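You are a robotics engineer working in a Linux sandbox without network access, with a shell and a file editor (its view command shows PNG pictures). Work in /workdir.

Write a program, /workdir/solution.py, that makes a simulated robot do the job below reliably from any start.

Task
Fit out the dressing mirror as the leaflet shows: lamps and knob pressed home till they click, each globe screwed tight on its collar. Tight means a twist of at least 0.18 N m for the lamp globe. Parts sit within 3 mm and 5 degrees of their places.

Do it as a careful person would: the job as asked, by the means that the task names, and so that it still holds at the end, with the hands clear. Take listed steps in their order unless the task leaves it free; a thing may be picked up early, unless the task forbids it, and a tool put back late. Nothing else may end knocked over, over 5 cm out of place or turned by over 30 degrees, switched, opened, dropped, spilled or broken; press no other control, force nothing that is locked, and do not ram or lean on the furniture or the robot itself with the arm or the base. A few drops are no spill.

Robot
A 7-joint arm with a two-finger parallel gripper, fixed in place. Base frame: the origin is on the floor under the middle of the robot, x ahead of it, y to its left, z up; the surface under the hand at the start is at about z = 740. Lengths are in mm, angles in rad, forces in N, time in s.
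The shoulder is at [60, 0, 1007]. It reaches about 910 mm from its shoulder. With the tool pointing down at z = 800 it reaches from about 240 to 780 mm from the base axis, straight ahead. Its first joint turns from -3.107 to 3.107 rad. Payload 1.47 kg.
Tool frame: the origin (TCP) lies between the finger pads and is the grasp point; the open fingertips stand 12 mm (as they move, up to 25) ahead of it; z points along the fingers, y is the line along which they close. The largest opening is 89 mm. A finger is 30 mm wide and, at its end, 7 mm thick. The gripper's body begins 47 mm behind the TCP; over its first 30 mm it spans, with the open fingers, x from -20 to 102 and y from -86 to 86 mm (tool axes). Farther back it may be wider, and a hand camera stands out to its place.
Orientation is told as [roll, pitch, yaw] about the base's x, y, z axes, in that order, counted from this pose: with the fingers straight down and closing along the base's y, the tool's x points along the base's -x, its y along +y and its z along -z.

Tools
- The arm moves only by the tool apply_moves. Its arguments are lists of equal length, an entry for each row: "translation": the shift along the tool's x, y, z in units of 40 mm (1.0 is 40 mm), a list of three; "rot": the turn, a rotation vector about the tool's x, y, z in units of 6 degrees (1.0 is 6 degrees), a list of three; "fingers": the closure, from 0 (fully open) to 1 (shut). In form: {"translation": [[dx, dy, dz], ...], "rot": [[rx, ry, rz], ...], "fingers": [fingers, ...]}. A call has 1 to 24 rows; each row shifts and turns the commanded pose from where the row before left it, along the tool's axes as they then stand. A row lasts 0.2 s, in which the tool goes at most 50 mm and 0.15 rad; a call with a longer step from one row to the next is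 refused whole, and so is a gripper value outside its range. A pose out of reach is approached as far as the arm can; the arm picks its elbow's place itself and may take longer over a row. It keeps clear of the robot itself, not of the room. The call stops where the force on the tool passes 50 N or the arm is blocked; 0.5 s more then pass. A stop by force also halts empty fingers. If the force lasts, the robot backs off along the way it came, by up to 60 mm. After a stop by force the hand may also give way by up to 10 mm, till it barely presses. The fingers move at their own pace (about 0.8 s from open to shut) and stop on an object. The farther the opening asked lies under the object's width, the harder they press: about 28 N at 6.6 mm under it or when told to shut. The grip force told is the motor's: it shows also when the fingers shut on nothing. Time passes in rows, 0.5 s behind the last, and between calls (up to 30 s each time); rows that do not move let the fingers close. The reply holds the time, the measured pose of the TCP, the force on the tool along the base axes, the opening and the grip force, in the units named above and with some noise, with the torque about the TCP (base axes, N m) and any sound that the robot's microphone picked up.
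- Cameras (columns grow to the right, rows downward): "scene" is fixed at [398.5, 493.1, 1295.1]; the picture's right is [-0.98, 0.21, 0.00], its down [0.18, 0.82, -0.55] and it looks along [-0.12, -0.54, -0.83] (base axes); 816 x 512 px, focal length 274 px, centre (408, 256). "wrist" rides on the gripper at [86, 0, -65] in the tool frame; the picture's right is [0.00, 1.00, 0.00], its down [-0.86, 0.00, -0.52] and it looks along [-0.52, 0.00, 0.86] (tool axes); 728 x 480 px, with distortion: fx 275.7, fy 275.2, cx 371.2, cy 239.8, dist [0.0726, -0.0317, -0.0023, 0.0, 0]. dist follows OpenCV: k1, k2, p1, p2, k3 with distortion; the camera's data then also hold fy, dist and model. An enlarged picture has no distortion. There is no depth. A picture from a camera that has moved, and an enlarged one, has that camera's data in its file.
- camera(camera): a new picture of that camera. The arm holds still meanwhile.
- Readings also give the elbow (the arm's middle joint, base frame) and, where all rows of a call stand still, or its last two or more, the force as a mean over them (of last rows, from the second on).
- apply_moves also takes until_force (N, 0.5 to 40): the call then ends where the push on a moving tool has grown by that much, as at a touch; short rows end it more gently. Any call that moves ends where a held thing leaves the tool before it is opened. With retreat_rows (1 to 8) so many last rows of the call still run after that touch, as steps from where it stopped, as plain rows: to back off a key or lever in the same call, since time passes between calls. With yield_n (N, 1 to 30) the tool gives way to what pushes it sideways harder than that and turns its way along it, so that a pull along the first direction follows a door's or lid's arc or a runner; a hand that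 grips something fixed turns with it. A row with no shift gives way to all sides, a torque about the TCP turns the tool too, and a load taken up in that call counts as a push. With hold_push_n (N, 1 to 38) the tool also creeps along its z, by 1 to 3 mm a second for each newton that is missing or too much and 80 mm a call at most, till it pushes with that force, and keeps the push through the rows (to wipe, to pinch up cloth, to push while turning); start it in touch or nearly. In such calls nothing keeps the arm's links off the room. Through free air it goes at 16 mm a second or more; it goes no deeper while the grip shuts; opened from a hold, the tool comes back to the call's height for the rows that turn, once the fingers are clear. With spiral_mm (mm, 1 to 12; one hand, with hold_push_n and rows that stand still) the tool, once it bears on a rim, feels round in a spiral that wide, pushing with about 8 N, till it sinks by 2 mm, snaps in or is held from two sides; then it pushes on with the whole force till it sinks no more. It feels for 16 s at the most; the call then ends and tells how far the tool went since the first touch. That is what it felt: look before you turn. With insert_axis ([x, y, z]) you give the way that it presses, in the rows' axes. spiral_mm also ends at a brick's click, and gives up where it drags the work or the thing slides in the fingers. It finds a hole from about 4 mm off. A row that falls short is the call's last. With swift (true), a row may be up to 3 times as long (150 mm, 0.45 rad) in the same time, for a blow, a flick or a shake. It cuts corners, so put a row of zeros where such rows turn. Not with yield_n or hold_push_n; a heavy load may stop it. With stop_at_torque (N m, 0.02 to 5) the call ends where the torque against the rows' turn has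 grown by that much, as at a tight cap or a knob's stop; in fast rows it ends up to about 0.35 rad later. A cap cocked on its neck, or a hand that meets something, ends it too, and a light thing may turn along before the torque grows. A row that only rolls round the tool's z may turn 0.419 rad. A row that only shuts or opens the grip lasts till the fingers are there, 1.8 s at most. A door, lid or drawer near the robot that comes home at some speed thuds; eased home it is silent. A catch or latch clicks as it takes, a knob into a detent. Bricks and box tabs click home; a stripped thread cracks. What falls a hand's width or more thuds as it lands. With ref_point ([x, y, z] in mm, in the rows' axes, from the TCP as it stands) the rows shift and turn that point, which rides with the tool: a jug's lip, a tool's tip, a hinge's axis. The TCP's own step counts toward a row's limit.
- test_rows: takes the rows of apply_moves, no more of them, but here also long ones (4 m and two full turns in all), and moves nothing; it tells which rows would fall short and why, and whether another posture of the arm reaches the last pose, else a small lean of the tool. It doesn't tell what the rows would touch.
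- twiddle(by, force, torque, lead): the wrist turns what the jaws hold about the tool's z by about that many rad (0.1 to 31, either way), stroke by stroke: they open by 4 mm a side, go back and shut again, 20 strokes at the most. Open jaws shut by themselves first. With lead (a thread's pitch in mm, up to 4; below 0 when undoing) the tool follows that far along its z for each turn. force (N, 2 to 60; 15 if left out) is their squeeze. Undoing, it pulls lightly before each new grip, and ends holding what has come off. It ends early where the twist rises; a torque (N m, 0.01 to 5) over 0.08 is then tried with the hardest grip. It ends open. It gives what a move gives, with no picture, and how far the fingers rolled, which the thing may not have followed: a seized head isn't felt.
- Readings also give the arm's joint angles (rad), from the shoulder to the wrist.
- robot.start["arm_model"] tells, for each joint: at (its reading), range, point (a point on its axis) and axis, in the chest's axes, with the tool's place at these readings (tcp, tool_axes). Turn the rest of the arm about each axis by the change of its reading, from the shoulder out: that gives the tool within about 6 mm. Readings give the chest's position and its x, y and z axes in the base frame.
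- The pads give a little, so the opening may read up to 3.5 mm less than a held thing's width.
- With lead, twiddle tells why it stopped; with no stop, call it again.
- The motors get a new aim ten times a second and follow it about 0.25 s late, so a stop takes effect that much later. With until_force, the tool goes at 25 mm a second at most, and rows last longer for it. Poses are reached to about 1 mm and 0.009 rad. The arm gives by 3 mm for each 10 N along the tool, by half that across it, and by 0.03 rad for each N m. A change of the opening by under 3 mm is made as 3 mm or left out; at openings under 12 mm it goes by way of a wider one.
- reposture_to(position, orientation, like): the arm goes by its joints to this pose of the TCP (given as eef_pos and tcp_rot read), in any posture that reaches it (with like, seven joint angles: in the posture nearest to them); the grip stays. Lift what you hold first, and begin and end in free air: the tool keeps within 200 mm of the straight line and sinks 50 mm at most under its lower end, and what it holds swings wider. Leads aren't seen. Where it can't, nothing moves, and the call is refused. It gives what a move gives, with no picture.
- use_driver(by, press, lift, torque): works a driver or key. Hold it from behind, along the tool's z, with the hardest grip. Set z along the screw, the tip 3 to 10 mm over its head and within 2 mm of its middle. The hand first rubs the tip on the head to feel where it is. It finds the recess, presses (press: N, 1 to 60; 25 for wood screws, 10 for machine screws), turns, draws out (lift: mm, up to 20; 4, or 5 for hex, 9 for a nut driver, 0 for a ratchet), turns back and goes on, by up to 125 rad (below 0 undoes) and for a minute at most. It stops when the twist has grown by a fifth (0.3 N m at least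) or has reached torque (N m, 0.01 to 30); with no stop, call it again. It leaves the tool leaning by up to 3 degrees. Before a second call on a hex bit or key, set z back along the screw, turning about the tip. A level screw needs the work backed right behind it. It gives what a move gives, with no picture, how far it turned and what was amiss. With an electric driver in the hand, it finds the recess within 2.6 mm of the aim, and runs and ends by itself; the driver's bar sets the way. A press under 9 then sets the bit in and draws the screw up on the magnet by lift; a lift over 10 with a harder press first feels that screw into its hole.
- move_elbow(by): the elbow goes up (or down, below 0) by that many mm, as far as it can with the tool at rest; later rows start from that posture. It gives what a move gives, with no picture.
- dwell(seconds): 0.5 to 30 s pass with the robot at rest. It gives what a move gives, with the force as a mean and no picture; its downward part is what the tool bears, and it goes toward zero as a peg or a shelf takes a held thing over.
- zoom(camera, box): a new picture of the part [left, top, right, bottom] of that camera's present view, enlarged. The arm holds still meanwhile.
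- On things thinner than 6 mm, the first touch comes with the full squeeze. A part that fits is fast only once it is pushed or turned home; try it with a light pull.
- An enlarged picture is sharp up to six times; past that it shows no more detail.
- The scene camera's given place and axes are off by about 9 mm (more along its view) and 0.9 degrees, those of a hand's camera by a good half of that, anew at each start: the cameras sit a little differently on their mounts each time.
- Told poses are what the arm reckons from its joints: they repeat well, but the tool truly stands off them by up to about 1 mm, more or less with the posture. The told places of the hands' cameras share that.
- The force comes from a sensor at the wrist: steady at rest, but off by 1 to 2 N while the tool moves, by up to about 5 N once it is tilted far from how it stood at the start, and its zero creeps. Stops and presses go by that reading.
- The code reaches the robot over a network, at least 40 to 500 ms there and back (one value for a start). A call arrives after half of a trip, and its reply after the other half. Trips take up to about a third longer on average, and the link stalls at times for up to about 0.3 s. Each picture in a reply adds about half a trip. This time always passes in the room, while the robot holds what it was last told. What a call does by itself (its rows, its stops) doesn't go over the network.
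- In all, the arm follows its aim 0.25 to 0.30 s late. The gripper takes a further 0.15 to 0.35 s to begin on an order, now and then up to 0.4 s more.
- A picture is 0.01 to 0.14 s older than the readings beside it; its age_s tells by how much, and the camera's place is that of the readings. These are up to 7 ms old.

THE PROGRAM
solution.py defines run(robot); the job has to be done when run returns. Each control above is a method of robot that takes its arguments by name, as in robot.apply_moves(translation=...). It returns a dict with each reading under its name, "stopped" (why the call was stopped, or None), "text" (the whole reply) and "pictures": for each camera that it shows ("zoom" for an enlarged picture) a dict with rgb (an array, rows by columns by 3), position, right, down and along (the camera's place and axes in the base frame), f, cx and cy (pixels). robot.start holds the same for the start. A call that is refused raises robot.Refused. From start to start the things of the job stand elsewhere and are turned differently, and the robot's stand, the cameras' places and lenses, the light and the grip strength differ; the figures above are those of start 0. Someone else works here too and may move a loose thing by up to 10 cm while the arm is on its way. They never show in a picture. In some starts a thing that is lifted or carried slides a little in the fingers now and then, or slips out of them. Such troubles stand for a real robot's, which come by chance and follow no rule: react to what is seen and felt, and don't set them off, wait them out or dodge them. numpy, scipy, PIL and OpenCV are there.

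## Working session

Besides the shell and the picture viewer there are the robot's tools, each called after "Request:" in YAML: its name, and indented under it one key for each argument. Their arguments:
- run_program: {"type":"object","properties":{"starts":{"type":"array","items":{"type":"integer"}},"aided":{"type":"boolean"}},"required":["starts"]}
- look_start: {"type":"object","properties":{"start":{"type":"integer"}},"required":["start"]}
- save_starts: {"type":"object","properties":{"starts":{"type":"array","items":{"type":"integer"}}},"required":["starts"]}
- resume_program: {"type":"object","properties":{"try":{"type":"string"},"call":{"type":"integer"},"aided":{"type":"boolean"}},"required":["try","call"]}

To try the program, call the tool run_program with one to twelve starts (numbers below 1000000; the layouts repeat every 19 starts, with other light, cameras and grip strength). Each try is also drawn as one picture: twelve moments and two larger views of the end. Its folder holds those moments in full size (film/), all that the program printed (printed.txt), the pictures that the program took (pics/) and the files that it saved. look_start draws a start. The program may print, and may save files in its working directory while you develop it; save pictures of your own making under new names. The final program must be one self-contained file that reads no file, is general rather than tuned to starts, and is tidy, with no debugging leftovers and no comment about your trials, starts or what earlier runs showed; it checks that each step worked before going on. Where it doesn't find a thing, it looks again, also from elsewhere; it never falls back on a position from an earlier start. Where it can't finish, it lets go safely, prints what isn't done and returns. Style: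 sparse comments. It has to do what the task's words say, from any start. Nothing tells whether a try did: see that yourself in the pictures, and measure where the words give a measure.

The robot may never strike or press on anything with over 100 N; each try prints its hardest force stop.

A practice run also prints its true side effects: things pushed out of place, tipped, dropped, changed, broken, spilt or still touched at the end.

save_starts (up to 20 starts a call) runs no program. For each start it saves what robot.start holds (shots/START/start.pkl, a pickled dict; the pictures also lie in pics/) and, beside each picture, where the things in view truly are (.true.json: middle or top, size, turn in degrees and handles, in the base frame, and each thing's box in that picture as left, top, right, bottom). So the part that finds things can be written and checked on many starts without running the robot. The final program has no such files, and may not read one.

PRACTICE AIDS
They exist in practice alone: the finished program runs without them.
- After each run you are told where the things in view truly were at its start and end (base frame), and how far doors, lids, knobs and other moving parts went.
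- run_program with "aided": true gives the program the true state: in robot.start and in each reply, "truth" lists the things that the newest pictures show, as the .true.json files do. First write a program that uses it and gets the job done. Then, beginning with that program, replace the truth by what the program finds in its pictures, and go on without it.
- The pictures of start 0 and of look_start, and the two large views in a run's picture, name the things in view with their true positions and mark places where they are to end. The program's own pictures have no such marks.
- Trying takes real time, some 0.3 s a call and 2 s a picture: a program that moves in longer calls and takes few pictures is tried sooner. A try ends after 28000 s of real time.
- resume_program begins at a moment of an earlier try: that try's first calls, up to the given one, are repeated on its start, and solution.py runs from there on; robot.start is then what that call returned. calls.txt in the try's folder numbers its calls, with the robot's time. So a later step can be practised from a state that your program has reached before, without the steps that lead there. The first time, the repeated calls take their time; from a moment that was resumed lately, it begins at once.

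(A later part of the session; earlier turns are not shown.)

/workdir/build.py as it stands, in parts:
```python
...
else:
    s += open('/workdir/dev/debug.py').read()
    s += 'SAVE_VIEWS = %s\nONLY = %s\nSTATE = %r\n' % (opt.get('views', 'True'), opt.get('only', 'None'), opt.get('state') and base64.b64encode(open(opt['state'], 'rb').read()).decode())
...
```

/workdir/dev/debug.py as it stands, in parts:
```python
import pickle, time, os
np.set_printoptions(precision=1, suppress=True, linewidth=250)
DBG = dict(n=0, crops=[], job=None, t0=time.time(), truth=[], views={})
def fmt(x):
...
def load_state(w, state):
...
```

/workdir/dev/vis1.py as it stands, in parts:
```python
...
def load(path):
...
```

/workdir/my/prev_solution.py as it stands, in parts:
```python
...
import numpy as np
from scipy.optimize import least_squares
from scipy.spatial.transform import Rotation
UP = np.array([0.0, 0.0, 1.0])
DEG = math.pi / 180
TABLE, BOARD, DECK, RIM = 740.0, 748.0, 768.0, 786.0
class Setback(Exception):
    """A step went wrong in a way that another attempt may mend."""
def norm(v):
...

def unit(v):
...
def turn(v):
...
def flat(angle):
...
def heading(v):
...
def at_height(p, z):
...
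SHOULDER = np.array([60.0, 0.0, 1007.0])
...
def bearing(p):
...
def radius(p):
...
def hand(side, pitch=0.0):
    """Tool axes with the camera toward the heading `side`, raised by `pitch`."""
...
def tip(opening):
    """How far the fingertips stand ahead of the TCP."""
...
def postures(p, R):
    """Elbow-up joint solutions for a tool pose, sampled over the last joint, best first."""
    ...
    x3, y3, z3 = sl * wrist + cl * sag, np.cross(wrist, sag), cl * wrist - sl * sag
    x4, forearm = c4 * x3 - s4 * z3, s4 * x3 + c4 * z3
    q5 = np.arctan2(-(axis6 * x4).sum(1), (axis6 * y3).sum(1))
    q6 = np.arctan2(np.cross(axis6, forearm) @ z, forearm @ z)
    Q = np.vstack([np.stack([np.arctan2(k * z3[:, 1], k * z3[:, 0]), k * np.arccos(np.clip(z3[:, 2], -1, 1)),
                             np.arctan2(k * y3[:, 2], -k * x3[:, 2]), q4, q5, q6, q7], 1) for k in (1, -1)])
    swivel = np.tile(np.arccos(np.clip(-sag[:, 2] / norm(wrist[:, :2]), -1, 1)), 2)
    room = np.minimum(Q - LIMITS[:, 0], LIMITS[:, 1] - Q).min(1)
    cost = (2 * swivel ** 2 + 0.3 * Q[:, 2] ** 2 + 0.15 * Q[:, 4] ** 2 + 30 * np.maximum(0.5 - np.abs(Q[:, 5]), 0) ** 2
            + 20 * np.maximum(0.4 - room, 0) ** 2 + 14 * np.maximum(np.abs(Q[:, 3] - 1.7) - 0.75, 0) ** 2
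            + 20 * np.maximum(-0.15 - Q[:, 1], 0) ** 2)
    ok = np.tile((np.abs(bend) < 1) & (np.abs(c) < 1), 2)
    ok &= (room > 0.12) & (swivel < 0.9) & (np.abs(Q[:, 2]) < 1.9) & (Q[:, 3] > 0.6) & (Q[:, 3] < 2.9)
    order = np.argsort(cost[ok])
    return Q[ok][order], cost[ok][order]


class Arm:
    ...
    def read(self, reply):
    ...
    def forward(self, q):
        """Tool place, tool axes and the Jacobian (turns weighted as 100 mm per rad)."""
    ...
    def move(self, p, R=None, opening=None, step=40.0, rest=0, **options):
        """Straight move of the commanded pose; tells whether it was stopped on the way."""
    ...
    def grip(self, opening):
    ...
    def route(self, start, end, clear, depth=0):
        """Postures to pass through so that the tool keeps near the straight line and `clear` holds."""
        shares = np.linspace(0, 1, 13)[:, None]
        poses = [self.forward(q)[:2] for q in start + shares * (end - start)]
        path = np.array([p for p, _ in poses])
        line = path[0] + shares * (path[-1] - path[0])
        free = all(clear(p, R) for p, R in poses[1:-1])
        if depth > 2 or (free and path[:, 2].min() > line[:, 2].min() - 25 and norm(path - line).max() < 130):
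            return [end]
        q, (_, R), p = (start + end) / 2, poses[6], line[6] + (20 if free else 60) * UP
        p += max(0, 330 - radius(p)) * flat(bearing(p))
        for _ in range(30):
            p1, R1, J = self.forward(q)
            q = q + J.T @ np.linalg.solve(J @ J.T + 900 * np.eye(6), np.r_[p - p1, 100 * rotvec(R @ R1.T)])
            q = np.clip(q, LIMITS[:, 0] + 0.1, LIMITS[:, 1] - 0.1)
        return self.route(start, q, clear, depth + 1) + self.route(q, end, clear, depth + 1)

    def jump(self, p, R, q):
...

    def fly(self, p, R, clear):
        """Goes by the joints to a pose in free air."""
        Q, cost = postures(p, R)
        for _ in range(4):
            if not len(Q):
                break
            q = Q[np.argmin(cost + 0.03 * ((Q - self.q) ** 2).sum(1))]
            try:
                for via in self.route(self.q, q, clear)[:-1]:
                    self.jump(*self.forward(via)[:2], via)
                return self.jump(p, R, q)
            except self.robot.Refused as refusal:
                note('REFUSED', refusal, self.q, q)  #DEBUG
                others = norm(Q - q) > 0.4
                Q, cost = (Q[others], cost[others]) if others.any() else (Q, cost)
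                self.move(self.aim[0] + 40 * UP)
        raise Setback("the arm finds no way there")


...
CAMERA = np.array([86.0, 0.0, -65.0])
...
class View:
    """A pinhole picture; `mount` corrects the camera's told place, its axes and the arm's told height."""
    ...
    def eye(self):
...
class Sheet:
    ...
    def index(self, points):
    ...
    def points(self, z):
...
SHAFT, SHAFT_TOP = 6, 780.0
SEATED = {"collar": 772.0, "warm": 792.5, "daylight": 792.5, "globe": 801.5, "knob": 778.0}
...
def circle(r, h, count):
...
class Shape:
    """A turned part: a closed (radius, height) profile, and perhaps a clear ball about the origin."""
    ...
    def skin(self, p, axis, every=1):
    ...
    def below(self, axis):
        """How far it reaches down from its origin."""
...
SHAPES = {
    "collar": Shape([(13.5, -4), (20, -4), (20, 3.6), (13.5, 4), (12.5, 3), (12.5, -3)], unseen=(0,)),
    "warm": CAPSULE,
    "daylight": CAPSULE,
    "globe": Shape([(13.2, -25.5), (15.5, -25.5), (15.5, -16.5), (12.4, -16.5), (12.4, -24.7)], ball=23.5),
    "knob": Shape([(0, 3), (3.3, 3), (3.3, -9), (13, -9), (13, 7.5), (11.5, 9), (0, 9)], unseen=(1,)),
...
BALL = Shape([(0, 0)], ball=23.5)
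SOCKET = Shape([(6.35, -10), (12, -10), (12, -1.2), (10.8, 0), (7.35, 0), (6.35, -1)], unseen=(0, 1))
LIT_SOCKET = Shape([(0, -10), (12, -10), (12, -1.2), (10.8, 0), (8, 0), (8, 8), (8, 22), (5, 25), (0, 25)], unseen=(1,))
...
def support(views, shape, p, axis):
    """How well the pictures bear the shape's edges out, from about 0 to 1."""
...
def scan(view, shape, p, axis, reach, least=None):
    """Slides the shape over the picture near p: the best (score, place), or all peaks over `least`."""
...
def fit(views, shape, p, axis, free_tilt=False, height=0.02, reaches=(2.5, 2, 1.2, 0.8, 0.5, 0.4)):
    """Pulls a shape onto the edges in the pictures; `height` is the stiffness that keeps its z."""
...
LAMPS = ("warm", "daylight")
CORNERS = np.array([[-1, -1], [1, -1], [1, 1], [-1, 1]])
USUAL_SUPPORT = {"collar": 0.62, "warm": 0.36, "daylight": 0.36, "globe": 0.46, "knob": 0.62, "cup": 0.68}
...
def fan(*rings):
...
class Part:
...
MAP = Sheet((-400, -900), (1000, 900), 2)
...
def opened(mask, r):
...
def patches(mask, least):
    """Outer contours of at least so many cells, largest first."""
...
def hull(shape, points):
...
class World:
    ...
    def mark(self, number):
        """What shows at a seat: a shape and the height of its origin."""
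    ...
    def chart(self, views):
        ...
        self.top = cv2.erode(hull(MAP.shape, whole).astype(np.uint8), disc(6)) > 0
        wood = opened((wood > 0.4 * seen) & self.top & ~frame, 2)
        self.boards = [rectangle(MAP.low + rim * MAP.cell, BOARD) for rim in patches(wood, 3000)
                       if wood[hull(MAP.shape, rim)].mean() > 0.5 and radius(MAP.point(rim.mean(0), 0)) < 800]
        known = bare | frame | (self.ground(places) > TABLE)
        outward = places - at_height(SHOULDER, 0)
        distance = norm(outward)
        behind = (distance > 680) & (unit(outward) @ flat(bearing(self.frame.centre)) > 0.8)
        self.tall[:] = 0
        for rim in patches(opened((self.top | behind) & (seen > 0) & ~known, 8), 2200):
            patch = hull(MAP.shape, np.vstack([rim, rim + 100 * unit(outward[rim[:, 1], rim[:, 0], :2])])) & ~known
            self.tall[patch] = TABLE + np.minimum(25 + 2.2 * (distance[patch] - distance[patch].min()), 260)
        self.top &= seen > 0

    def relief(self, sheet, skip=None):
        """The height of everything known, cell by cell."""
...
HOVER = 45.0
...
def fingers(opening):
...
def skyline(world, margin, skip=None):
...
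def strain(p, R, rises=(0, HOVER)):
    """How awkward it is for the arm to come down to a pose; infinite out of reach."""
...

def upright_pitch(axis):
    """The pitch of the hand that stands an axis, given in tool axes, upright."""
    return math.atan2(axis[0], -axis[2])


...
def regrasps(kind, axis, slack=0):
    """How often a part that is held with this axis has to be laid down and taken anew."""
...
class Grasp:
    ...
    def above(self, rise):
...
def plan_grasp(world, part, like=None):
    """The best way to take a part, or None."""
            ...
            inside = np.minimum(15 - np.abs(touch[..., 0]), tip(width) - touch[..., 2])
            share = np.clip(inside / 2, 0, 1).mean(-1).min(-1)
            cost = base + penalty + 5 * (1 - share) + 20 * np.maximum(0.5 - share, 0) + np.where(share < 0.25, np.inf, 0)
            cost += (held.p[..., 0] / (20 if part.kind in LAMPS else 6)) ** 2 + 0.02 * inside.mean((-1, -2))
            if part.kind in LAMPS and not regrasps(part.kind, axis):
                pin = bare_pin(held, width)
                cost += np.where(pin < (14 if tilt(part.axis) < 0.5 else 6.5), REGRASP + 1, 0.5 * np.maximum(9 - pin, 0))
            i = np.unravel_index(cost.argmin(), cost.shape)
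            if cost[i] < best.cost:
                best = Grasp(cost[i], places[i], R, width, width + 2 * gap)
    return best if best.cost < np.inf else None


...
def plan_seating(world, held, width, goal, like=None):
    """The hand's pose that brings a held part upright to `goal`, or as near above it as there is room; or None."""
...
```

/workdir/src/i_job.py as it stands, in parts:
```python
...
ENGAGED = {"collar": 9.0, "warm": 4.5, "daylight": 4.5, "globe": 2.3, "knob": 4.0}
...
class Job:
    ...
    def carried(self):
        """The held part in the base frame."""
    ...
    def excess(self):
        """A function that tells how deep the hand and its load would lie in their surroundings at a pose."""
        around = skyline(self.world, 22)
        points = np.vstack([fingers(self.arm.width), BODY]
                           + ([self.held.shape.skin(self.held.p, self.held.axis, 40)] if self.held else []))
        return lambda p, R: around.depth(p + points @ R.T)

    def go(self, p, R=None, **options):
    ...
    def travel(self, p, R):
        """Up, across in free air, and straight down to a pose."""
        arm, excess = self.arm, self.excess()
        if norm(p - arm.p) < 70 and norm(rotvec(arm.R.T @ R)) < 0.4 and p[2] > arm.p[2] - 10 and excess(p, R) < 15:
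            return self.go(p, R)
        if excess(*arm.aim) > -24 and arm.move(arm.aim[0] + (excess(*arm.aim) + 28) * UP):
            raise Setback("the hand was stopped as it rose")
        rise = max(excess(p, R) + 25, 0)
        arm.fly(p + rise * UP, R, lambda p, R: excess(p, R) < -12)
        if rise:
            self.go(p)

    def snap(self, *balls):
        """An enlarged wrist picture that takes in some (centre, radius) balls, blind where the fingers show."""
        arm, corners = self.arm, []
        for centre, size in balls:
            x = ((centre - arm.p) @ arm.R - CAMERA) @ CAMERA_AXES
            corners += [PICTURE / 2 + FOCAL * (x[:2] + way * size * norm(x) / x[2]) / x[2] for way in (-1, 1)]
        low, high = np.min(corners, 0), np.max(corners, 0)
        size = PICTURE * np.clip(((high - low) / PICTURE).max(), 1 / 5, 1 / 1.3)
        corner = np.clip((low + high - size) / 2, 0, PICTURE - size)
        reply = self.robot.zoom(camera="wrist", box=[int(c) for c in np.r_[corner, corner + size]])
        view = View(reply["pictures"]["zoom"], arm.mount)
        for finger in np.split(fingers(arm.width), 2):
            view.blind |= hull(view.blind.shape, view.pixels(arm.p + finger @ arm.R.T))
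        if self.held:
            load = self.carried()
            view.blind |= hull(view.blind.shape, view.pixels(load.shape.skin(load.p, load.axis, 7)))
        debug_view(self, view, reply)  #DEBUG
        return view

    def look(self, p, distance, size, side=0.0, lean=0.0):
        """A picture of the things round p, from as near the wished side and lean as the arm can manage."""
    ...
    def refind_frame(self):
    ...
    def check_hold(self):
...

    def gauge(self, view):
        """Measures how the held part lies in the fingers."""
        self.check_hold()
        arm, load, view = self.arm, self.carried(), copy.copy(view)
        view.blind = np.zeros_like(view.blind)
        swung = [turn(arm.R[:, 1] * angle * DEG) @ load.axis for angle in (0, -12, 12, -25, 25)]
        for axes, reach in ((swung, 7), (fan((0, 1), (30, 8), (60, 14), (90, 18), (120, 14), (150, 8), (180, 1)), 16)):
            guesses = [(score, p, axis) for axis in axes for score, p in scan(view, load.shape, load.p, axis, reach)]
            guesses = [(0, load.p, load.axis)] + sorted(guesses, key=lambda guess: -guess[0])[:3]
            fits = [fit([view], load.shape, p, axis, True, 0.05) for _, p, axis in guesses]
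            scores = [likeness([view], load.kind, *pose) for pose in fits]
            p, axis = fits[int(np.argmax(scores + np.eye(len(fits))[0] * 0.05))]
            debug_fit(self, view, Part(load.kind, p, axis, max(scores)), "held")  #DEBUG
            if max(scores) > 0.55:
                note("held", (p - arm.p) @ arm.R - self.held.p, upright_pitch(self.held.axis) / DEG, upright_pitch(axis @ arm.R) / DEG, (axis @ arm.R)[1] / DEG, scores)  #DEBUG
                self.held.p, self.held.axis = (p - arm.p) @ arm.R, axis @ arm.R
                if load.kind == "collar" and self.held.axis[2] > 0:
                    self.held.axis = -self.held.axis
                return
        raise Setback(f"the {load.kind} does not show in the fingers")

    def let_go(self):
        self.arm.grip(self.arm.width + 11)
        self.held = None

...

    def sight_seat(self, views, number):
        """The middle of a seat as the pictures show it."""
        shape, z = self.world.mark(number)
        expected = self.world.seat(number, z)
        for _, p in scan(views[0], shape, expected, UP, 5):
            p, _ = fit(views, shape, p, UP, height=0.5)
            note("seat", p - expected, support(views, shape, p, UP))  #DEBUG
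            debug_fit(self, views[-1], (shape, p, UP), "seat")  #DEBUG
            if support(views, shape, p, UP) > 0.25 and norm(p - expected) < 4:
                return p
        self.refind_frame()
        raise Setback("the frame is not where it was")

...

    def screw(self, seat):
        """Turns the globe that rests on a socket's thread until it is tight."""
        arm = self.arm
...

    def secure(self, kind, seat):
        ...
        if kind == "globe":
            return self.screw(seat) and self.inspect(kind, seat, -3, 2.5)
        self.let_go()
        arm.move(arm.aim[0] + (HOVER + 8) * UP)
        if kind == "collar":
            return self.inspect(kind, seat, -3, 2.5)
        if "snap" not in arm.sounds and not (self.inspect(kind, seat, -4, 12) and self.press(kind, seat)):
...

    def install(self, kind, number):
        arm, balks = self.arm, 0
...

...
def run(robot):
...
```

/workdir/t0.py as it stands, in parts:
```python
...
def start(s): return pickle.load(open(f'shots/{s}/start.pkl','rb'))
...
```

View /workdir/my/o0.png

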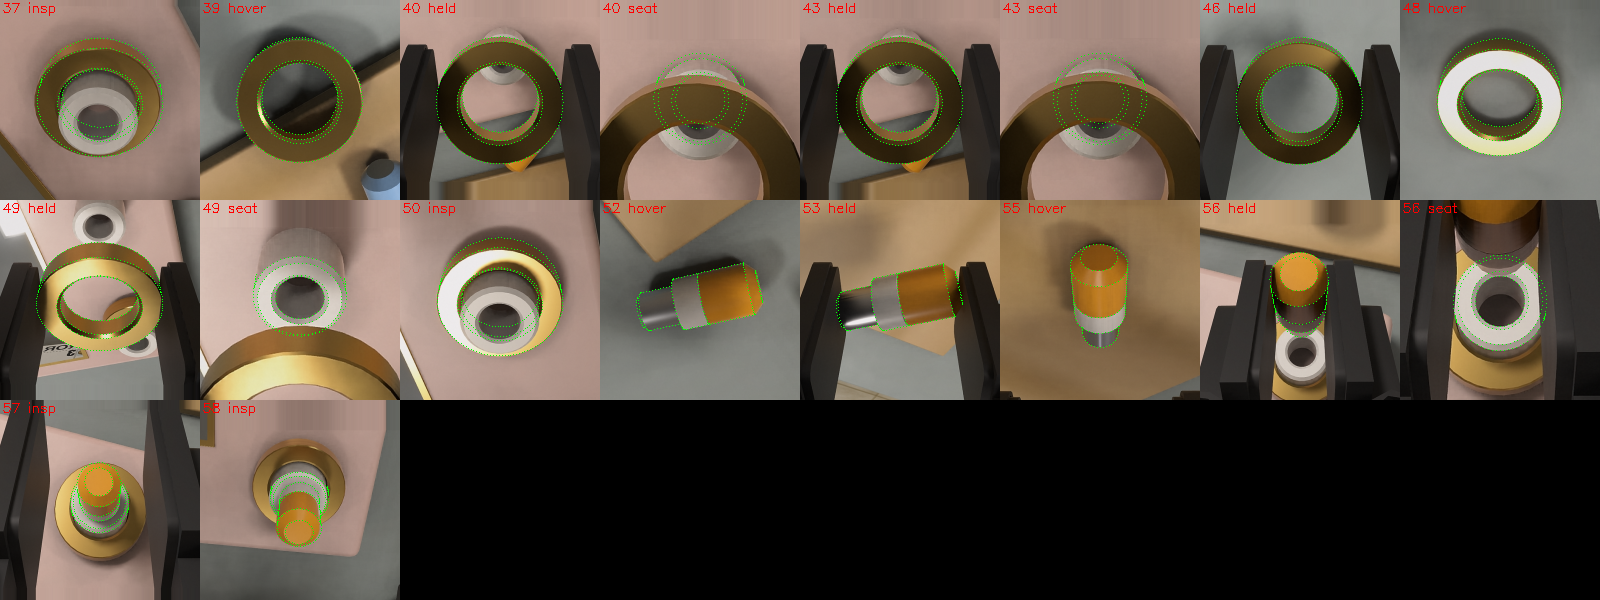

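View /workdir/my/o.png

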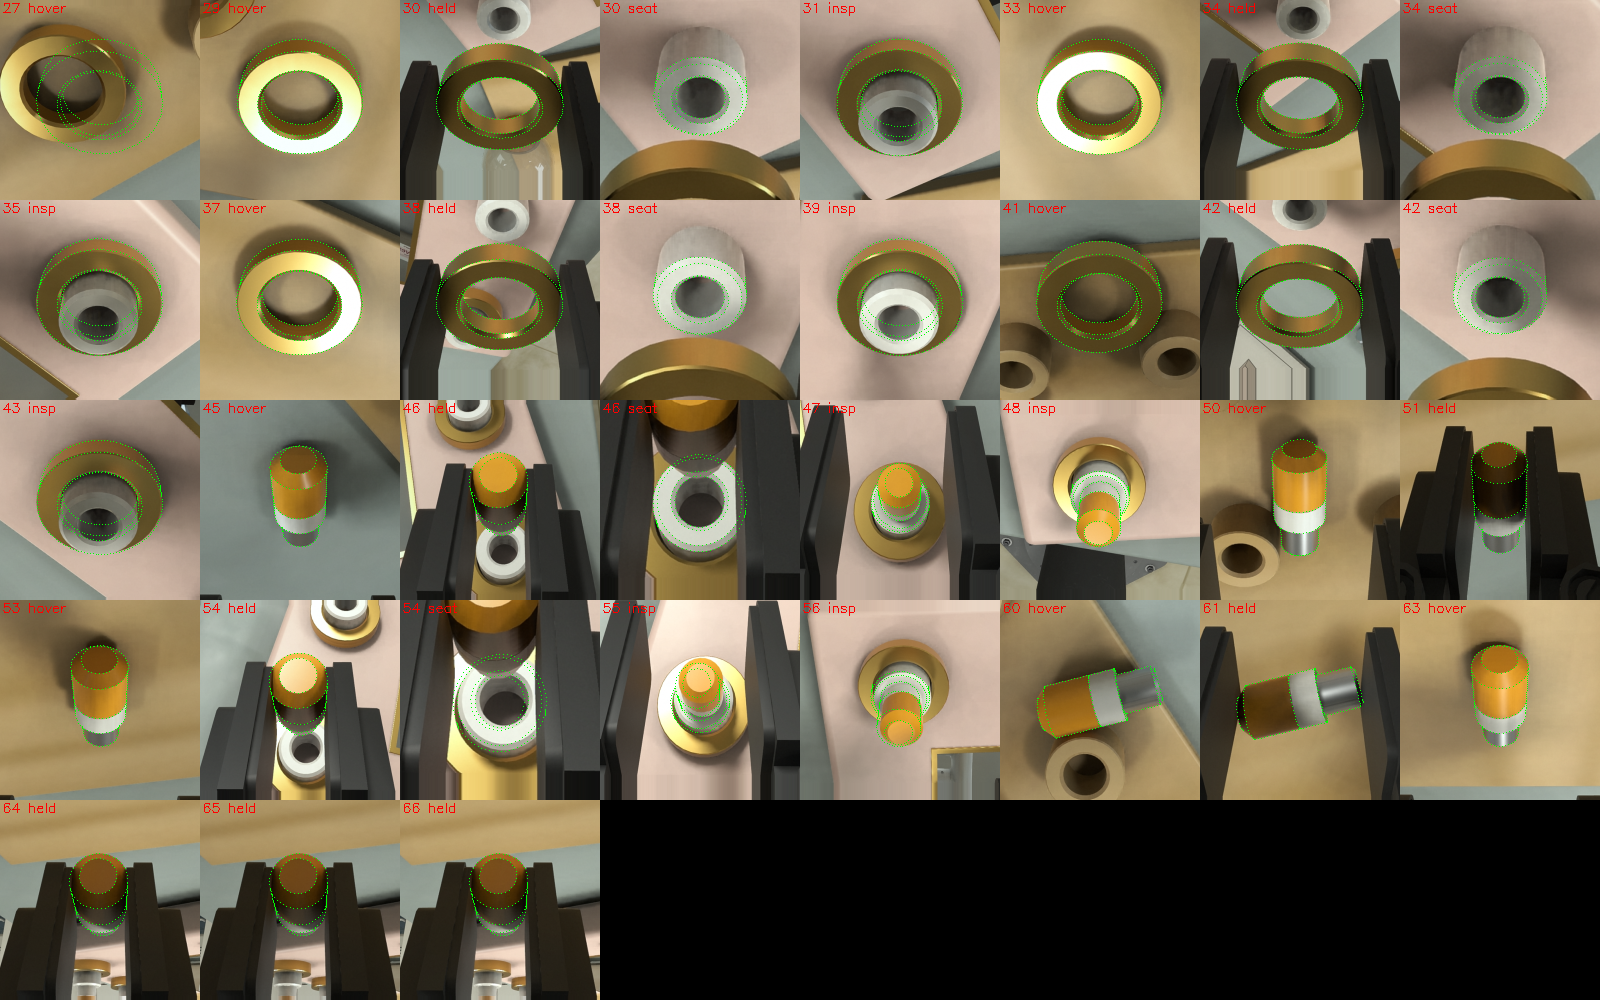

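```bash
cd /workdir; cat > t8.py <<'E'
from t0 import *
class Rb:
    def __init__(s,n): s.start=start(n)
def note(*a): pass
arm=Arm(Rb(2))
for a,b in (([1.2,1,0,.9,.2,1.6,.5],[1.4,1.1,0,1,-1,1.6,2.1]),([1.2,1,.2,.5,.1,2,.6],[1.5,.9,0,1,-.2,1.5,-.6]),([.8,-.6,-.5,2.7,1.4,.2,-1.6],[1.1,-.3,-.6,2.5,2.4,-.4,-2.3]),([-.2,-.1,.1,2.4,.9,.8,-1.8],[.6,.8,0,1.2,-.3,1.5,2.5])):
    a,b=np.array(a),np.array(b)
    print('----')
    for t in np.linspace(0,1,5):
        p,R,_=arm.forward(a+t*(b-a)); print(p,radius(p),R[:,2],R[:,0])
    print(arm.route(a,b,lambda p,R:True))
E
python3 t8.py; sed -n 255,275p runs/025_start2/calls.txt; ls runs/025_start2/s
```

```text
----
[234.94 586.76 830.6 ] 612.2789105429383 [-0.31 -0.25 -0.92] [ 0.72  0.57 -0.4 ]
[271.65 558.49 803.83] 597.252345483077 [-0.03 -0.41 -0.91] [ 0.93  0.32 -0.17]
[311.43 543.65 798.03] 598.976898985094 [ 0.27 -0.5  -0.83] [0.96 0.14 0.22]
[346.83 546.05 810.35] 616.8009221074932 [ 0.55 -0.51 -0.67] [0.78 0.01 0.63]
[370.21 566.72 836.24] 646.06934240771 [ 0.78 -0.44 -0.45] [ 0.44 -0.14  0.89]
[array([ 1.35,  1.27, -0.04,  0.4 , -0.38,  1.89,  1.19]), array([ 1.4,  1.1,  0. ,  1. , -1. ,  1.6,  2.1])]
----
[184.01 583.68 976.33] 596.7084965929739 [-0.33 -0.27 -0.91] [ 0.65  0.63 -0.42]
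[173.03 597.54 941.87] 608.1381033425616 [-0.21 -0.29 -0.94] [ 0.43  0.83 -0.35]
[164.48 607.33 910.22] 616.2491588729503 [-0.08 -0.29 -0.95] [ 0.14  0.94 -0.3 ]
[157.66 614.01 881.93] 621.7263437987444 [ 0.05 -0.29 -0.96] [-0.19  0.94 -0.29]
[151.67 618.3  857.07] 625.0547345472797 [ 0.18 -0.26 -0.95] [-0.51  0.8  -0.32]
[array([ 1.5,  0.9,  0. ,  1. , -0.2,  1.5, -0.6])]
----
[ 477.79  135.27 1013.25] 439.13906496610883 [ 0.61  0.61 -0.5 ] [0.51 0.17 0.84]
[489.83 119.38 993.88] 446.1053220439219 [ 0.67  0.5  -0.54] [0.55 0.15 0.82]
[485.95 105.86 967.09] 438.9032384700116 [ 0.68  0.38 -0.62] [0.62 0.15 0.77]
[465.51  98.39 938.03] 417.271934504079 [ 0.63  0.26 -0.73] [0.71 0.17 0.68]
[429.92  99.79 911.9 ] 383.1474016013521 [ 0.53  0.16 -0.83] [0.81 0.2  0.55]
[array([ 1.1, -0.3, -0.6,  2.5,  2.4, -0.4, -2.3])]
----
[514.87  51.09 923.77] 457.72988052239884 [ 0.28  0.53 -0.8 ] [0.39 0.7  0.6 ]
[538.05 128.11 916.86] 494.91556765064075 [-0.01  0.48 -0.88] [0.9  0.38 0.2 ]
[549.49 184.71 894.37] 523.1796840115743 [-0.2   0.24 -0.95] [ 0.94 -0.21 -0.25]
[562.26 227.03 868.74] 551.1924492646266 [-0.24 -0.09 -0.97] [ 0.53 -0.85 -0.05]
[578.46 268.54 853.37] 583.8733866347357 [-0.11 -0.43 -0.9 ] [-0.23 -0.87  0.44]
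[array([ 0.6,  0.8,  0. ,  1.2, -0.3,  1.5,  2.5])]
255 477.1 s apply_moves
256 477.1 s zoom
257 479.3 s apply_moves
258 479.4 s zoom
259 481.6 s apply_moves
260 481.6 s zoom
261 483.9 s apply_moves
262 483.9 s zoom
263 486.1 s apply_moves
264 486.2 s zoom
265 488.3 s apply_moves
266 488.4 s zoom
267 490.6 s apply_moves
268 490.6 s zoom
269 492.8 s apply_moves
270 492.9 s zoom
271 494.8 s reposture_to
272 494.9 s zoom
273 496.8 s reposture_to
274 496.9 s zoom
275 498.1 s reposture_to
collar0.z
collar1.z
collar2.z
collar3.z
collar4.z
collar5.z
warm0.z
warm1.z
```

```bash
cd /workdir; cat >> t0.py <<'E'
import zlib
exec(open('dev/debug.py').read().replace('np.set_printoptions','#'))
def note(*a): print(*[fmt(x) for x in a])
SAVE_VIEWS=False
def debug_fit(*a): pass
class Rb:
    Refused=Exception
    def __init__(s,n): s.start=start(n%19)
def state(run,name):
    S=pickle.loads(zlib.decompress(open(f'runs/{run}/s/{name}.z','rb').read())); job=Job(Rb(int(run.split('start')[1]))); load_state(job.world,S); job.arm.mount[:]=S['mount']; return job
def view(run,n,mount=None):
    d=pickle.load(open(f'runs/{run}/v/{n:03d}.pkl','rb')); v=View(d,d['mount'] if mount is None else mount); v.d=d; return v
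def relief_picture(W,name='my/o.png'):
    h=W.relief(MAP); im=cv2.applyColorMap(np.clip((h-735)*2,0,255).astype(np.uint8),cv2.COLORMAP_TURBO); im[~W.top]//=2
    im=np.ascontiguousarray(im.transpose(1,0,2)[::-1,::-1]); cv2.imwrite(name,im); return im
E
python3 - <<'E'
from t0 import *
job=state('025_start0','warm1'); W=job.world; job.arm.width=35
ims=[relief_picture(W)]
ex=job.excess()
for x in W.parts:
    if x.kind in LAMPS:
        g=plan_grasp(W,x); print(fmt(x),g.cost,g.p,g.R[:,2],g.R[:,0],radius(g.p),ex(g.above(HOVER),g.R),[strain(g.p,g.R,(r,)) for r in (0,45,70,100,140)])
ims.append(relief_picture(state('025_start2','warm1').world))
cv2.imwrite('my/o.png',np.hstack(ims))
E
```

```text
warm[575.71 338.92 747.83] t90 21.175054755026675 [575.51 333.98 767.96] [-0. -0. -1.] [-0.06 -1.    0.  ] 614.2455405343757 -12.77176906350087 [np.float64(0.00046427260259003023), np.float64(0.0005641950908814219), np.float64(0.0006310327413369667), np.float64(0.0007226325967818599), np.float64(0.0008647591672505228)]
daylight[540.32 506.91 756.12] t90 13.148015944701418 [541.   511.86 776.45] [ 0.  0. -1.] [0.14 0.99 0.  ] 702.3992861049857 -33.0646173176176 [np.float64(0.0023472319268734855), np.float64(0.014103759333355278), np.float64(0.039323740050398966), np.float64(0.11933134107599674), inf]
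warm[712.78 405.66 748.51] t91 15.120728417272582 [715.58 406.14 769.44] [ 0.19  0.07 -0.98] [0.94 0.26 0.2 ] 771.1897247290916 99.1862904197626 [inf, inf, inf, inf, inf]
warm[694.11 403.66 748.32] t90 16.796667713066526 [685.7  401.22 768.15] [ 0.2   0.06 -0.98] [-0.94 -0.28 -0.21] 743.2923810153884 -29.920818274385965 [np.float64(0.04153250345477206), np.float64(0.04941354109470391), np.float64(0.05591312399361913), np.float64(0.06931840882341388), np.float64(0.13002793744777988)]
daylight[691.55 337.47 747.66] t90 16.05585103731479 [696.18 340.91 769.64] [ 0.17  0.12 -0.98] [0.79 0.58 0.21] 721.7649139586538 114.59048883601395 [np.float64(0.0002313470687954415), np.float64(0.0004011925978652874), np.float64(0.0005480477604087745), np.float64(0.0007953947213516895), np.float64(0.001193141632777538)]
```

View /workdir/my/o.png

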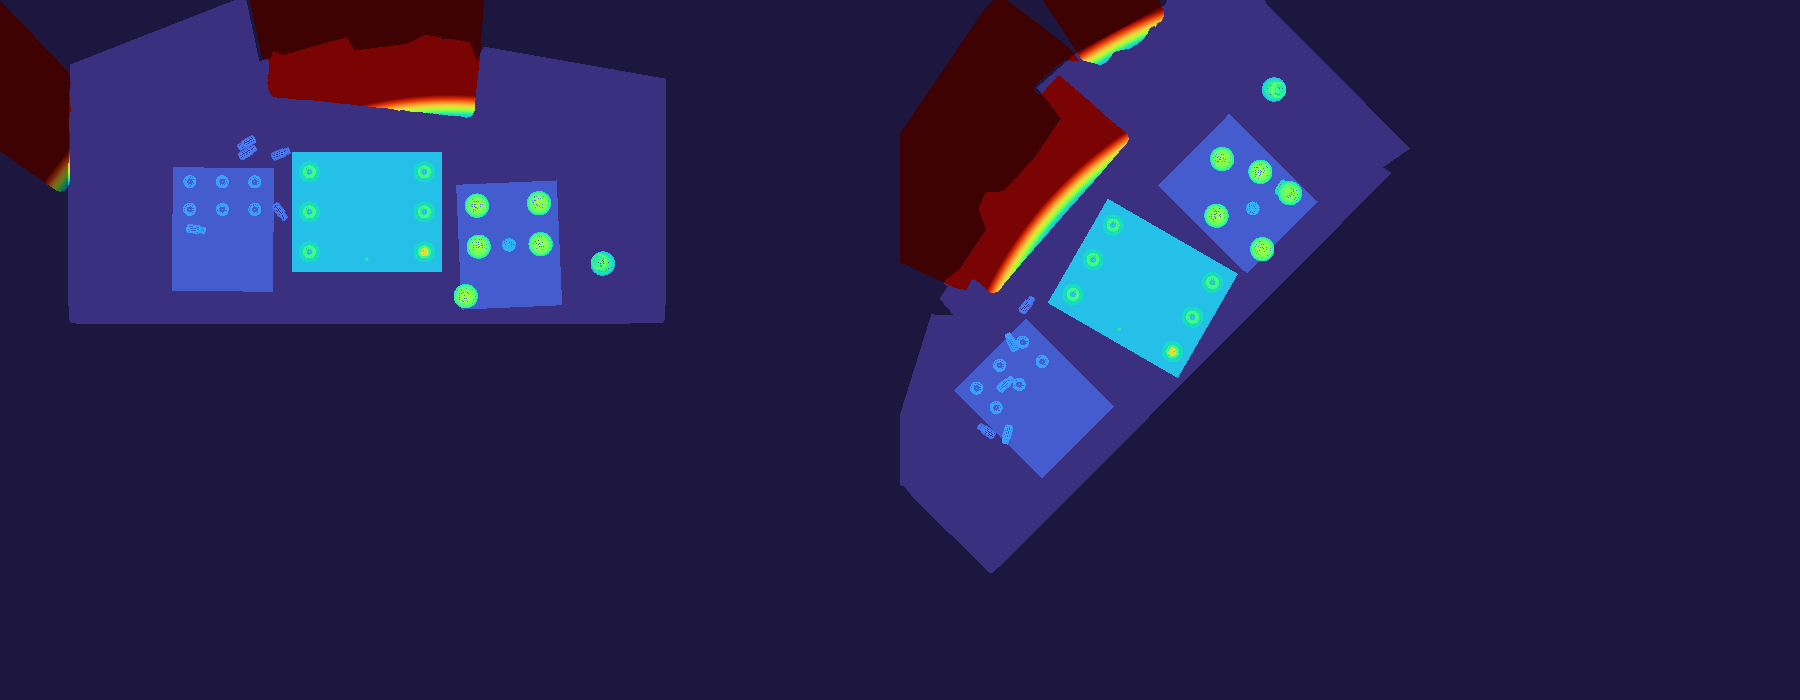

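View /workdir/runs/025_start0/film.png

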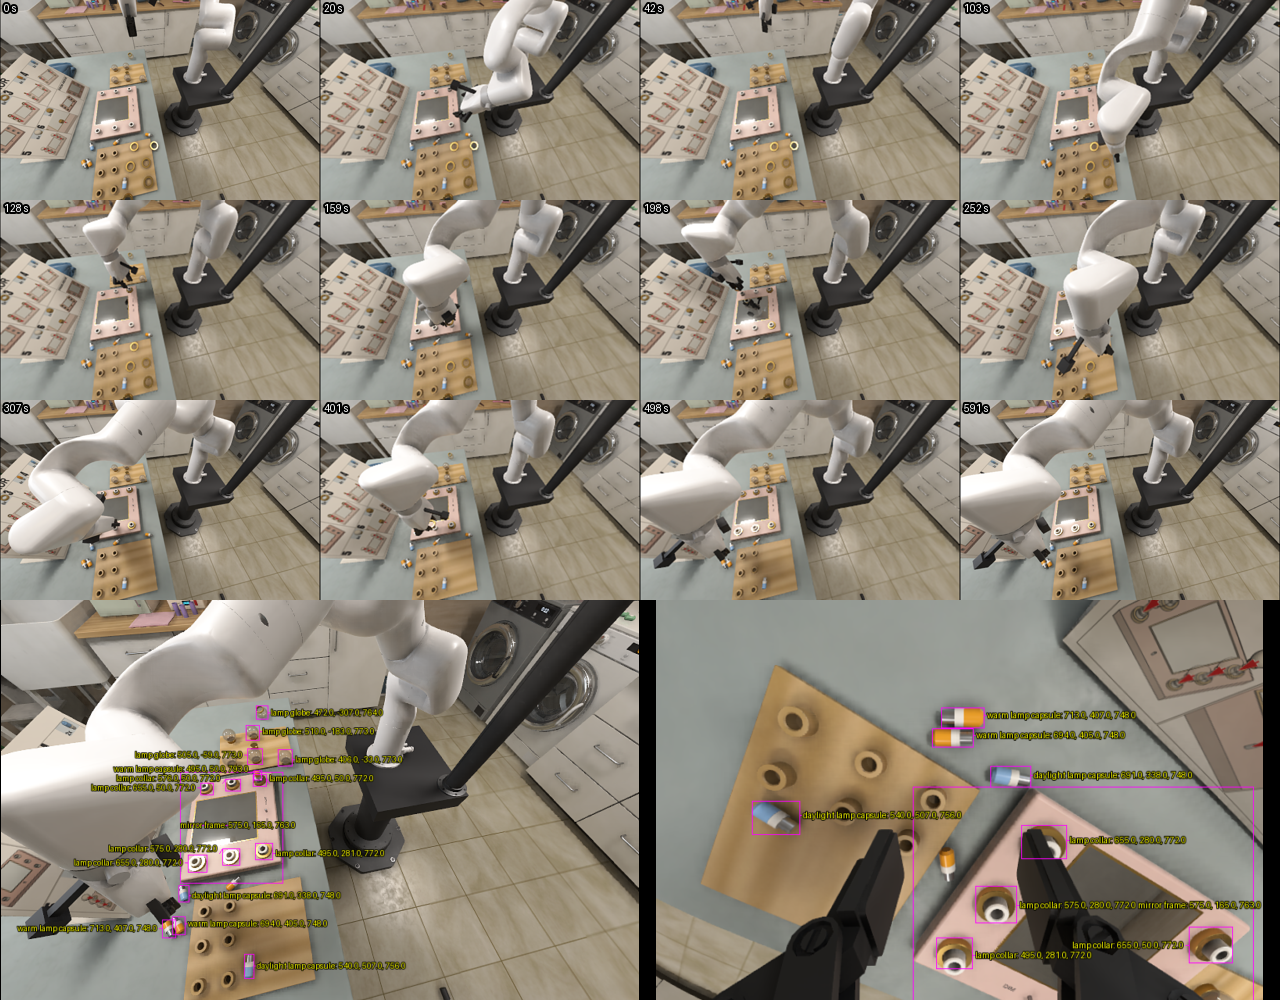

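```bash
cd /workdir; cat > ed.py <<'E'
class F:
    def __init__(s, n): s.n = f'/workdir/src/{n}.py'; s.t = open(s.n).read()
    def r(s, a, b):
        assert s.t.count(a) == 1, (s.t.count(a), a); s.t = s.t.replace(a, b); return s
    def between(s, a, z, b):
        assert s.t.count(a) == 1, (s.t.count(a), a); i = s.t.index(a); j = s.t.index(z, i + 1) if z else len(s.t); s.t = s.t[:i] + b + s.t[j:]; return s
    def w(s): open(s.n, 'w').write(s.t)
E
python3 - <<'E'
from ed import F
f=F('b_arm')
f.r("30 * np.maximum(0.5 - np.abs(Q[:, 5]), 0) ** 2","30 * np.maximum(0.6 - Q[:, 5], 0) ** 2")
f.r("& (Q[:, 3] > 0.6) & (Q[:, 3] < 2.9)","& (np.abs(Q[:, 3] - 1.75) < 1.15) & (Q[:, 5] > 0.15)")
f.between("        q, (_, R), p = (start + end) / 2","        return self.route(start, q","""        q = (start + end) / 2
        q[1] -= 0.0 if free else 0.1
""")
f.between("    def fly(self",None,'''    def fly(self, p, R, clear):
        """Goes by the joints to a pose in free air."""
        Q, cost = postures(p, R)
        for _ in range(4 if len(Q) else 0):
            q = Q[np.argmin(cost + 0.03 * ((Q - self.q) ** 2).sum(1))]
            try:
                for via in self.route(self.q, q, clear)[:-1]:
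                    self.jump(*self.forward(via)[:2], via)
                return self.jump(p, R, q)
            except self.robot.Refused as refusal:
                note('REFUSED', refusal, self.q, q, self.route(self.q, q, clear))  #DEBUG
                cost = cost + 2 * (norm(Q - q) < 0.4)
                self.move(at_height(SHOULDER, max(self.p[2], 960)) + 480 * flat(bearing(self.p)))
                self.move(self.aim[0], hand(heading(np.cross(self.R[:, 1], UP)) + math.pi))
        raise Setback("the arm finds no way there")


''').w()
f=F('a_base').r("from scipy.optimize","from scipy.ndimage import minimum_filter1d\nfrom scipy.optimize").w()
f=F('g_world')
f.between("        self.tall[:] = 0\n","        self.top &= seen","""        sector = (np.arctan2(outward[..., 1], outward[..., 0]) / DEG + 180).astype(int) % 360
        self.tall[:] = 0
        for rim in patches(opened((self.top | behind) & (seen > 0) & ~known, 8), 2200):
            patch = hull(MAP.shape, np.vstack([rim, rim + 100 * unit(outward[rim[:, 1], rim[:, 0], :2])])) & ~known
            front = np.full(360, np.inf)
            np.minimum.at(front, sector[patch], distance[patch])
            depth = distance[patch] - minimum_filter1d(front, 7)[sector[patch]]
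            self.tall[patch] = TABLE + np.minimum(25 + 2.2 * depth, 260)
""").w()
f=F('h_plan')
f.r("            if cost[i] < best.cost:\n","            if cost[i] < best.cost and strain(places[i], R) < np.inf:\n").w()
f=F('e_shape')
f.r("SOCKET = Shape([(6.35","RING = Shape([(0, -4), (20, -4), (20, 3.6), (0, 3.6)])\nSOCKET = Shape([(6.35").w()
f=F('i_job')
f.between("        if excess(*arm.aim) > -24 and","    def snap(",'''        if excess(*arm.aim) > -22 and arm.move(lifted(*arm.aim, excess)):
            raise Setback("the hand was stopped as it rose")
        above = lifted(p, R, excess)
        arm.fly(above, R, lambda p, R: excess(p, R) < -10)
        if norm(above - p) > 0:
            self.go(p)

''')
f.r("skyline(self.world, 22)","skyline(self.world, 18)")
f.between("    def gauge(self, view)","    def let_go",'''    def gauge(self, view):
        """Measures how the held part lies in the fingers."""
        self.check_hold()
        arm, load, view = self.arm, self.carried(), copy.copy(view)
        view.blind = np.zeros_like(view.blind)
        swung = [turn(arm.R[:, 1] * angle * DEG) @ load.axis for angle in (0, -12, 12, -25, 25)]
        for axes, reach in ((swung, 7), (fan((0, 1), (30, 8), (60, 14), (90, 18), (120, 14), (150, 8), (180, 1)), 16)):
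            guesses = [(score, p, axis) for axis in axes for score, p in scan(view, load.shape, load.p, axis, reach)]
            guesses = [(0, load.p, load.axis)] + sorted(guesses, key=lambda guess: -guess[0])[:3]
            fits = [fit([view], load.shape, p, axis, True, 0.05) for _, p, axis in guesses]
            scores = [support([view], load.shape, *pose) / USUAL_SUPPORT[load.kind] for pose in fits]
            p, axis = fits[int(np.argmax(scores + np.eye(len(fits))[0] * 0.08))]
            debug_fit(self, view, Part(load.kind, p, axis, max(scores)), "held")  #DEBUG
            note("held", (p - arm.p) @ arm.R - self.held.p, upright_pitch(self.held.axis) / DEG, upright_pitch(axis @ arm.R) / DEG, (axis @ arm.R)[1] / DEG, scores)  #DEBUG
            if max(scores) > 0.6:
                self.held.p, self.held.axis = (p - arm.p) @ arm.R, axis @ arm.R
                if load.kind == "collar" and self.held.axis[2] > 0:
                    self.held.axis = -self.held.axis
                return

''')
f.between("    def sight_seat(","    def screw(",'''    def sight_seat(self, view, number):
        """The middle of a seat as the picture shows it."""
        shape, z = self.world.mark(number)
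        expected = self.world.seat(number, z)
        for p in [expected] + [p for _, p in scan(view, shape, expected, UP, 5)]:
            p, _ = fit([view], shape, p, UP, height=5)
            note("seat", p - expected, support([view], shape, p, UP))  #DEBUG
            debug_fit(self, view, (shape, p, UP), "seat")  #DEBUG
            if support([view], shape, p, UP) > 0.33 and norm(p - expected) < 4:
                return p
        self.refind_frame()
        if norm(self.world.seat(number, z) - expected) > 1.5:
            raise Setback("the frame has moved")
        return expected

    def peer(self, seat, R):
        """Hovers with the load over a seat, drawn back till both show in one picture."""
        arm, held = self.arm, self.held
        p = seat + (held.shape.below(UP) + (60 if held.kind == "globe" else 42)) * UP - R @ held.p
        back = -np.cross(UP, R[:, 1])

        def elevations(points):
            return np.arctan2(points[:, 0] - CAMERA[0], points[:, 2] - CAMERA[2])

        screen = elevations(np.vstack([fingers(arm.width), held.shape.skin(held.p, held.axis, 7)])).max()
        while elevations((seat + circle(15, 0, 12)[0] - p) @ R).min() < screen and len(postures(p + 5 * back, R)[0]):
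            p = p + 5 * back
        self.travel(p + max(self.excess()(p, R), 0) * UP, R)
        return self.snap((self.carried().p, held.shape.size + 7), (seat, 24))

    def insert(self, number):
        """Lowers the held part onto its seat; gives the seat's middle, or None if the part sits badly in the hand."""
        world, arm, held = self.world, self.arm, self.held
        entry = (SHAFT_TOP if number == SHAFT else RIM) + held.shape.below(UP)
        seat, R = world.seat(number, RIM), None
        for _ in range(3):
            pose = plan_seating(world, held, arm.width, at_height(seat, SEATED[held.kind]), R)
            if pose is None:
                return None
            R, view = pose[1], self.peer(seat, pose[1])
            self.gauge(view)
            if regrasps(held.kind, held.axis, 7):
                return None
            seat = self.sight_seat(view, number)
            p, R = plan_seating(world, held, arm.width, at_height(seat, SEATED[held.kind]), R) or (None, None)
            room = 0 if p is None else entry - (p + R @ held.p)[2]
            if room < 3.5:
                return None
            self.travel(p + (room + 35) * UP, R)
            if not arm.move(p + (room + 3) * UP, step=5, until_force=6):
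                arm.move(p, step=1.2, until_force=7)
            engaged = entry - min(ENGAGED[held.kind], room - 1)
            note("insert", held.kind, number, "room", room, "depth", entry - self.carried().p[2], "off", (arm.p - p)[:2], arm.last["wrist_force"], bool(arm.last["stopped"]), arm.sounds)  #DEBUG
            if engaged < self.carried().p[2] < entry + 4 and arm.width > 10:
                arm.move(arm.aim[0], hold_push_n=9, spiral_mm=3, insert_axis=(-UP @ arm.R).tolist())
                note("  spiral depth", entry - self.carried().p[2], "off", (arm.p - p)[:2], arm.last["stopped"], arm.sounds)  #DEBUG
            self.check_hold()
            if self.carried().p[2] < engaged:
                return (seat + at_height(self.carried().p, seat[2])) / 2
            self.go(arm.aim[0] + 30 * UP)
        raise Setback(f"the {held.kind} does not go onto its seat")

    def inspect(self, kind, seat, high=3.5):
        """Checks, from several sides if need be, that a part stands upright on a seat and not too high."""
        goal = at_height(seat, SEATED[kind])
        shape, origin = RING if kind == "collar" else SHAPES[kind], goal
        if kind in LAMPS:
            shape, origin = LIT_SOCKET, at_height(seat, RIM)
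        for side in (None, 1.5, -1.5):
            for view in [self.snap((goal, 36))] if side is None else self.look(goal, 190, 45, side, 0.5):
                score, rise, shift = max((support([view], shape, origin + [*shift, rise], UP) - 0.03 * norm(shift), rise, tuple(shift))
                                         for rise in np.arange(-3, 14) for shift in np.vstack([[0, 0], 0.7 * CORNERS]))
                note("inspect", kind, score / USUAL_SUPPORT[kind], rise, shift)  #DEBUG
                debug_fit(self, view, (shape, origin + [*shift, rise], UP), "insp")  #DEBUG
                if score > 0.55 * USUAL_SUPPORT[kind] and rise < high:
                    return True
        return False

    def press(self, kind, seat):
        """Presses a lamp or the knob with the shut fingertips until it clicks."""
        arm = self.arm
        p = at_height(seat, SEATED[kind] + SHAPES[kind].profile[:, 1].max() + tip(0))
        arm.grip(0)
        excess = self.excess()
        R = min((hand(bearing(p) + side) for side in np.arange(12) * 30 * DEG),
                key=lambda R: strain(p, R) + abs(R[:, 1] @ flat(bearing(p))) + excess(p + 15 * UP, R) / 10)
        self.travel(p + 15 * UP, R)
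        arm.move(p - 4 * UP, step=1.5, until_force=4)
        note("press touch", arm.p - p, arm.last["stopped"])  #DEBUG
        # The arm yields outward under load, so the push slants inward.
        push = -UP - 0.33 * flat(bearing(p))
        for force in (32, 40, 40):
            if "snap" in arm.sounds or arm.p[2] < p[2] - 3:
                break
            touch = at_height(p, arm.p[2])
            arm.move(touch + push * force, step=2, until_force=force)
            note("press", force, arm.p - p, arm.last["wrist_force"], arm.last["stopped"], arm.sounds)  #DEBUG
            if not arm.last["stopped"] or "snap" not in arm.sounds:
                arm.move(touch)
        arm.move(p + HOVER * UP, opening=50)
        return "snap" in arm.sounds

''')
f.r("""            arm.move(touch + push * force, step=2, until_force=force)
""","""            stopped = arm.move(touch + push * force, step=2, until_force=force)
""").r("""if not arm.last["stopped"] or "snap" not""","""if not stopped or "snap" not""")
f.r("self.screw(seat) and self.inspect(kind, seat, -3, 2.5)","self.screw(seat) and self.inspect(kind, seat)")
f.between('''        if kind == "collar":
            return self.inspect''',"    def install",'''        if kind != "collar" and "snap" not in arm.sounds and not (self.inspect(kind, seat, 12) and self.press(kind, seat)):
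            return False
        return self.inspect(kind, seat)

''')
f.w()
f=F('h_plan')
f.r("def upright_pitch(axis):",'''def lifted(p, R, excess):
    """The nearest place over p, within reach if that can be, where the hand is well clear of everything."""
    places = [p - inward * flat(bearing(p)) for inward in (0, 20, 40, 70, 100)]
    places = [q + max(excess(q, R) + 25, 0) * UP for q in places]
    return next((q for q in places if len(postures(q, R)[0])), places[0])


def upright_pitch(axis):''').w()
E
python3 - <<'E'
from t0 import *
R=hand(0.7,0.9); print(flat(0.7), -np.cross(UP,R[:,1]), heading(np.cross(R[:,1],UP))+math.pi)
E
```

```text
[0.76 0.64 0.  ] [-0.76 -0.64  0.  ] 0.7000000000000002
```

```bash
cd /workdir; python3 build.py
```

```text
(no output)
```

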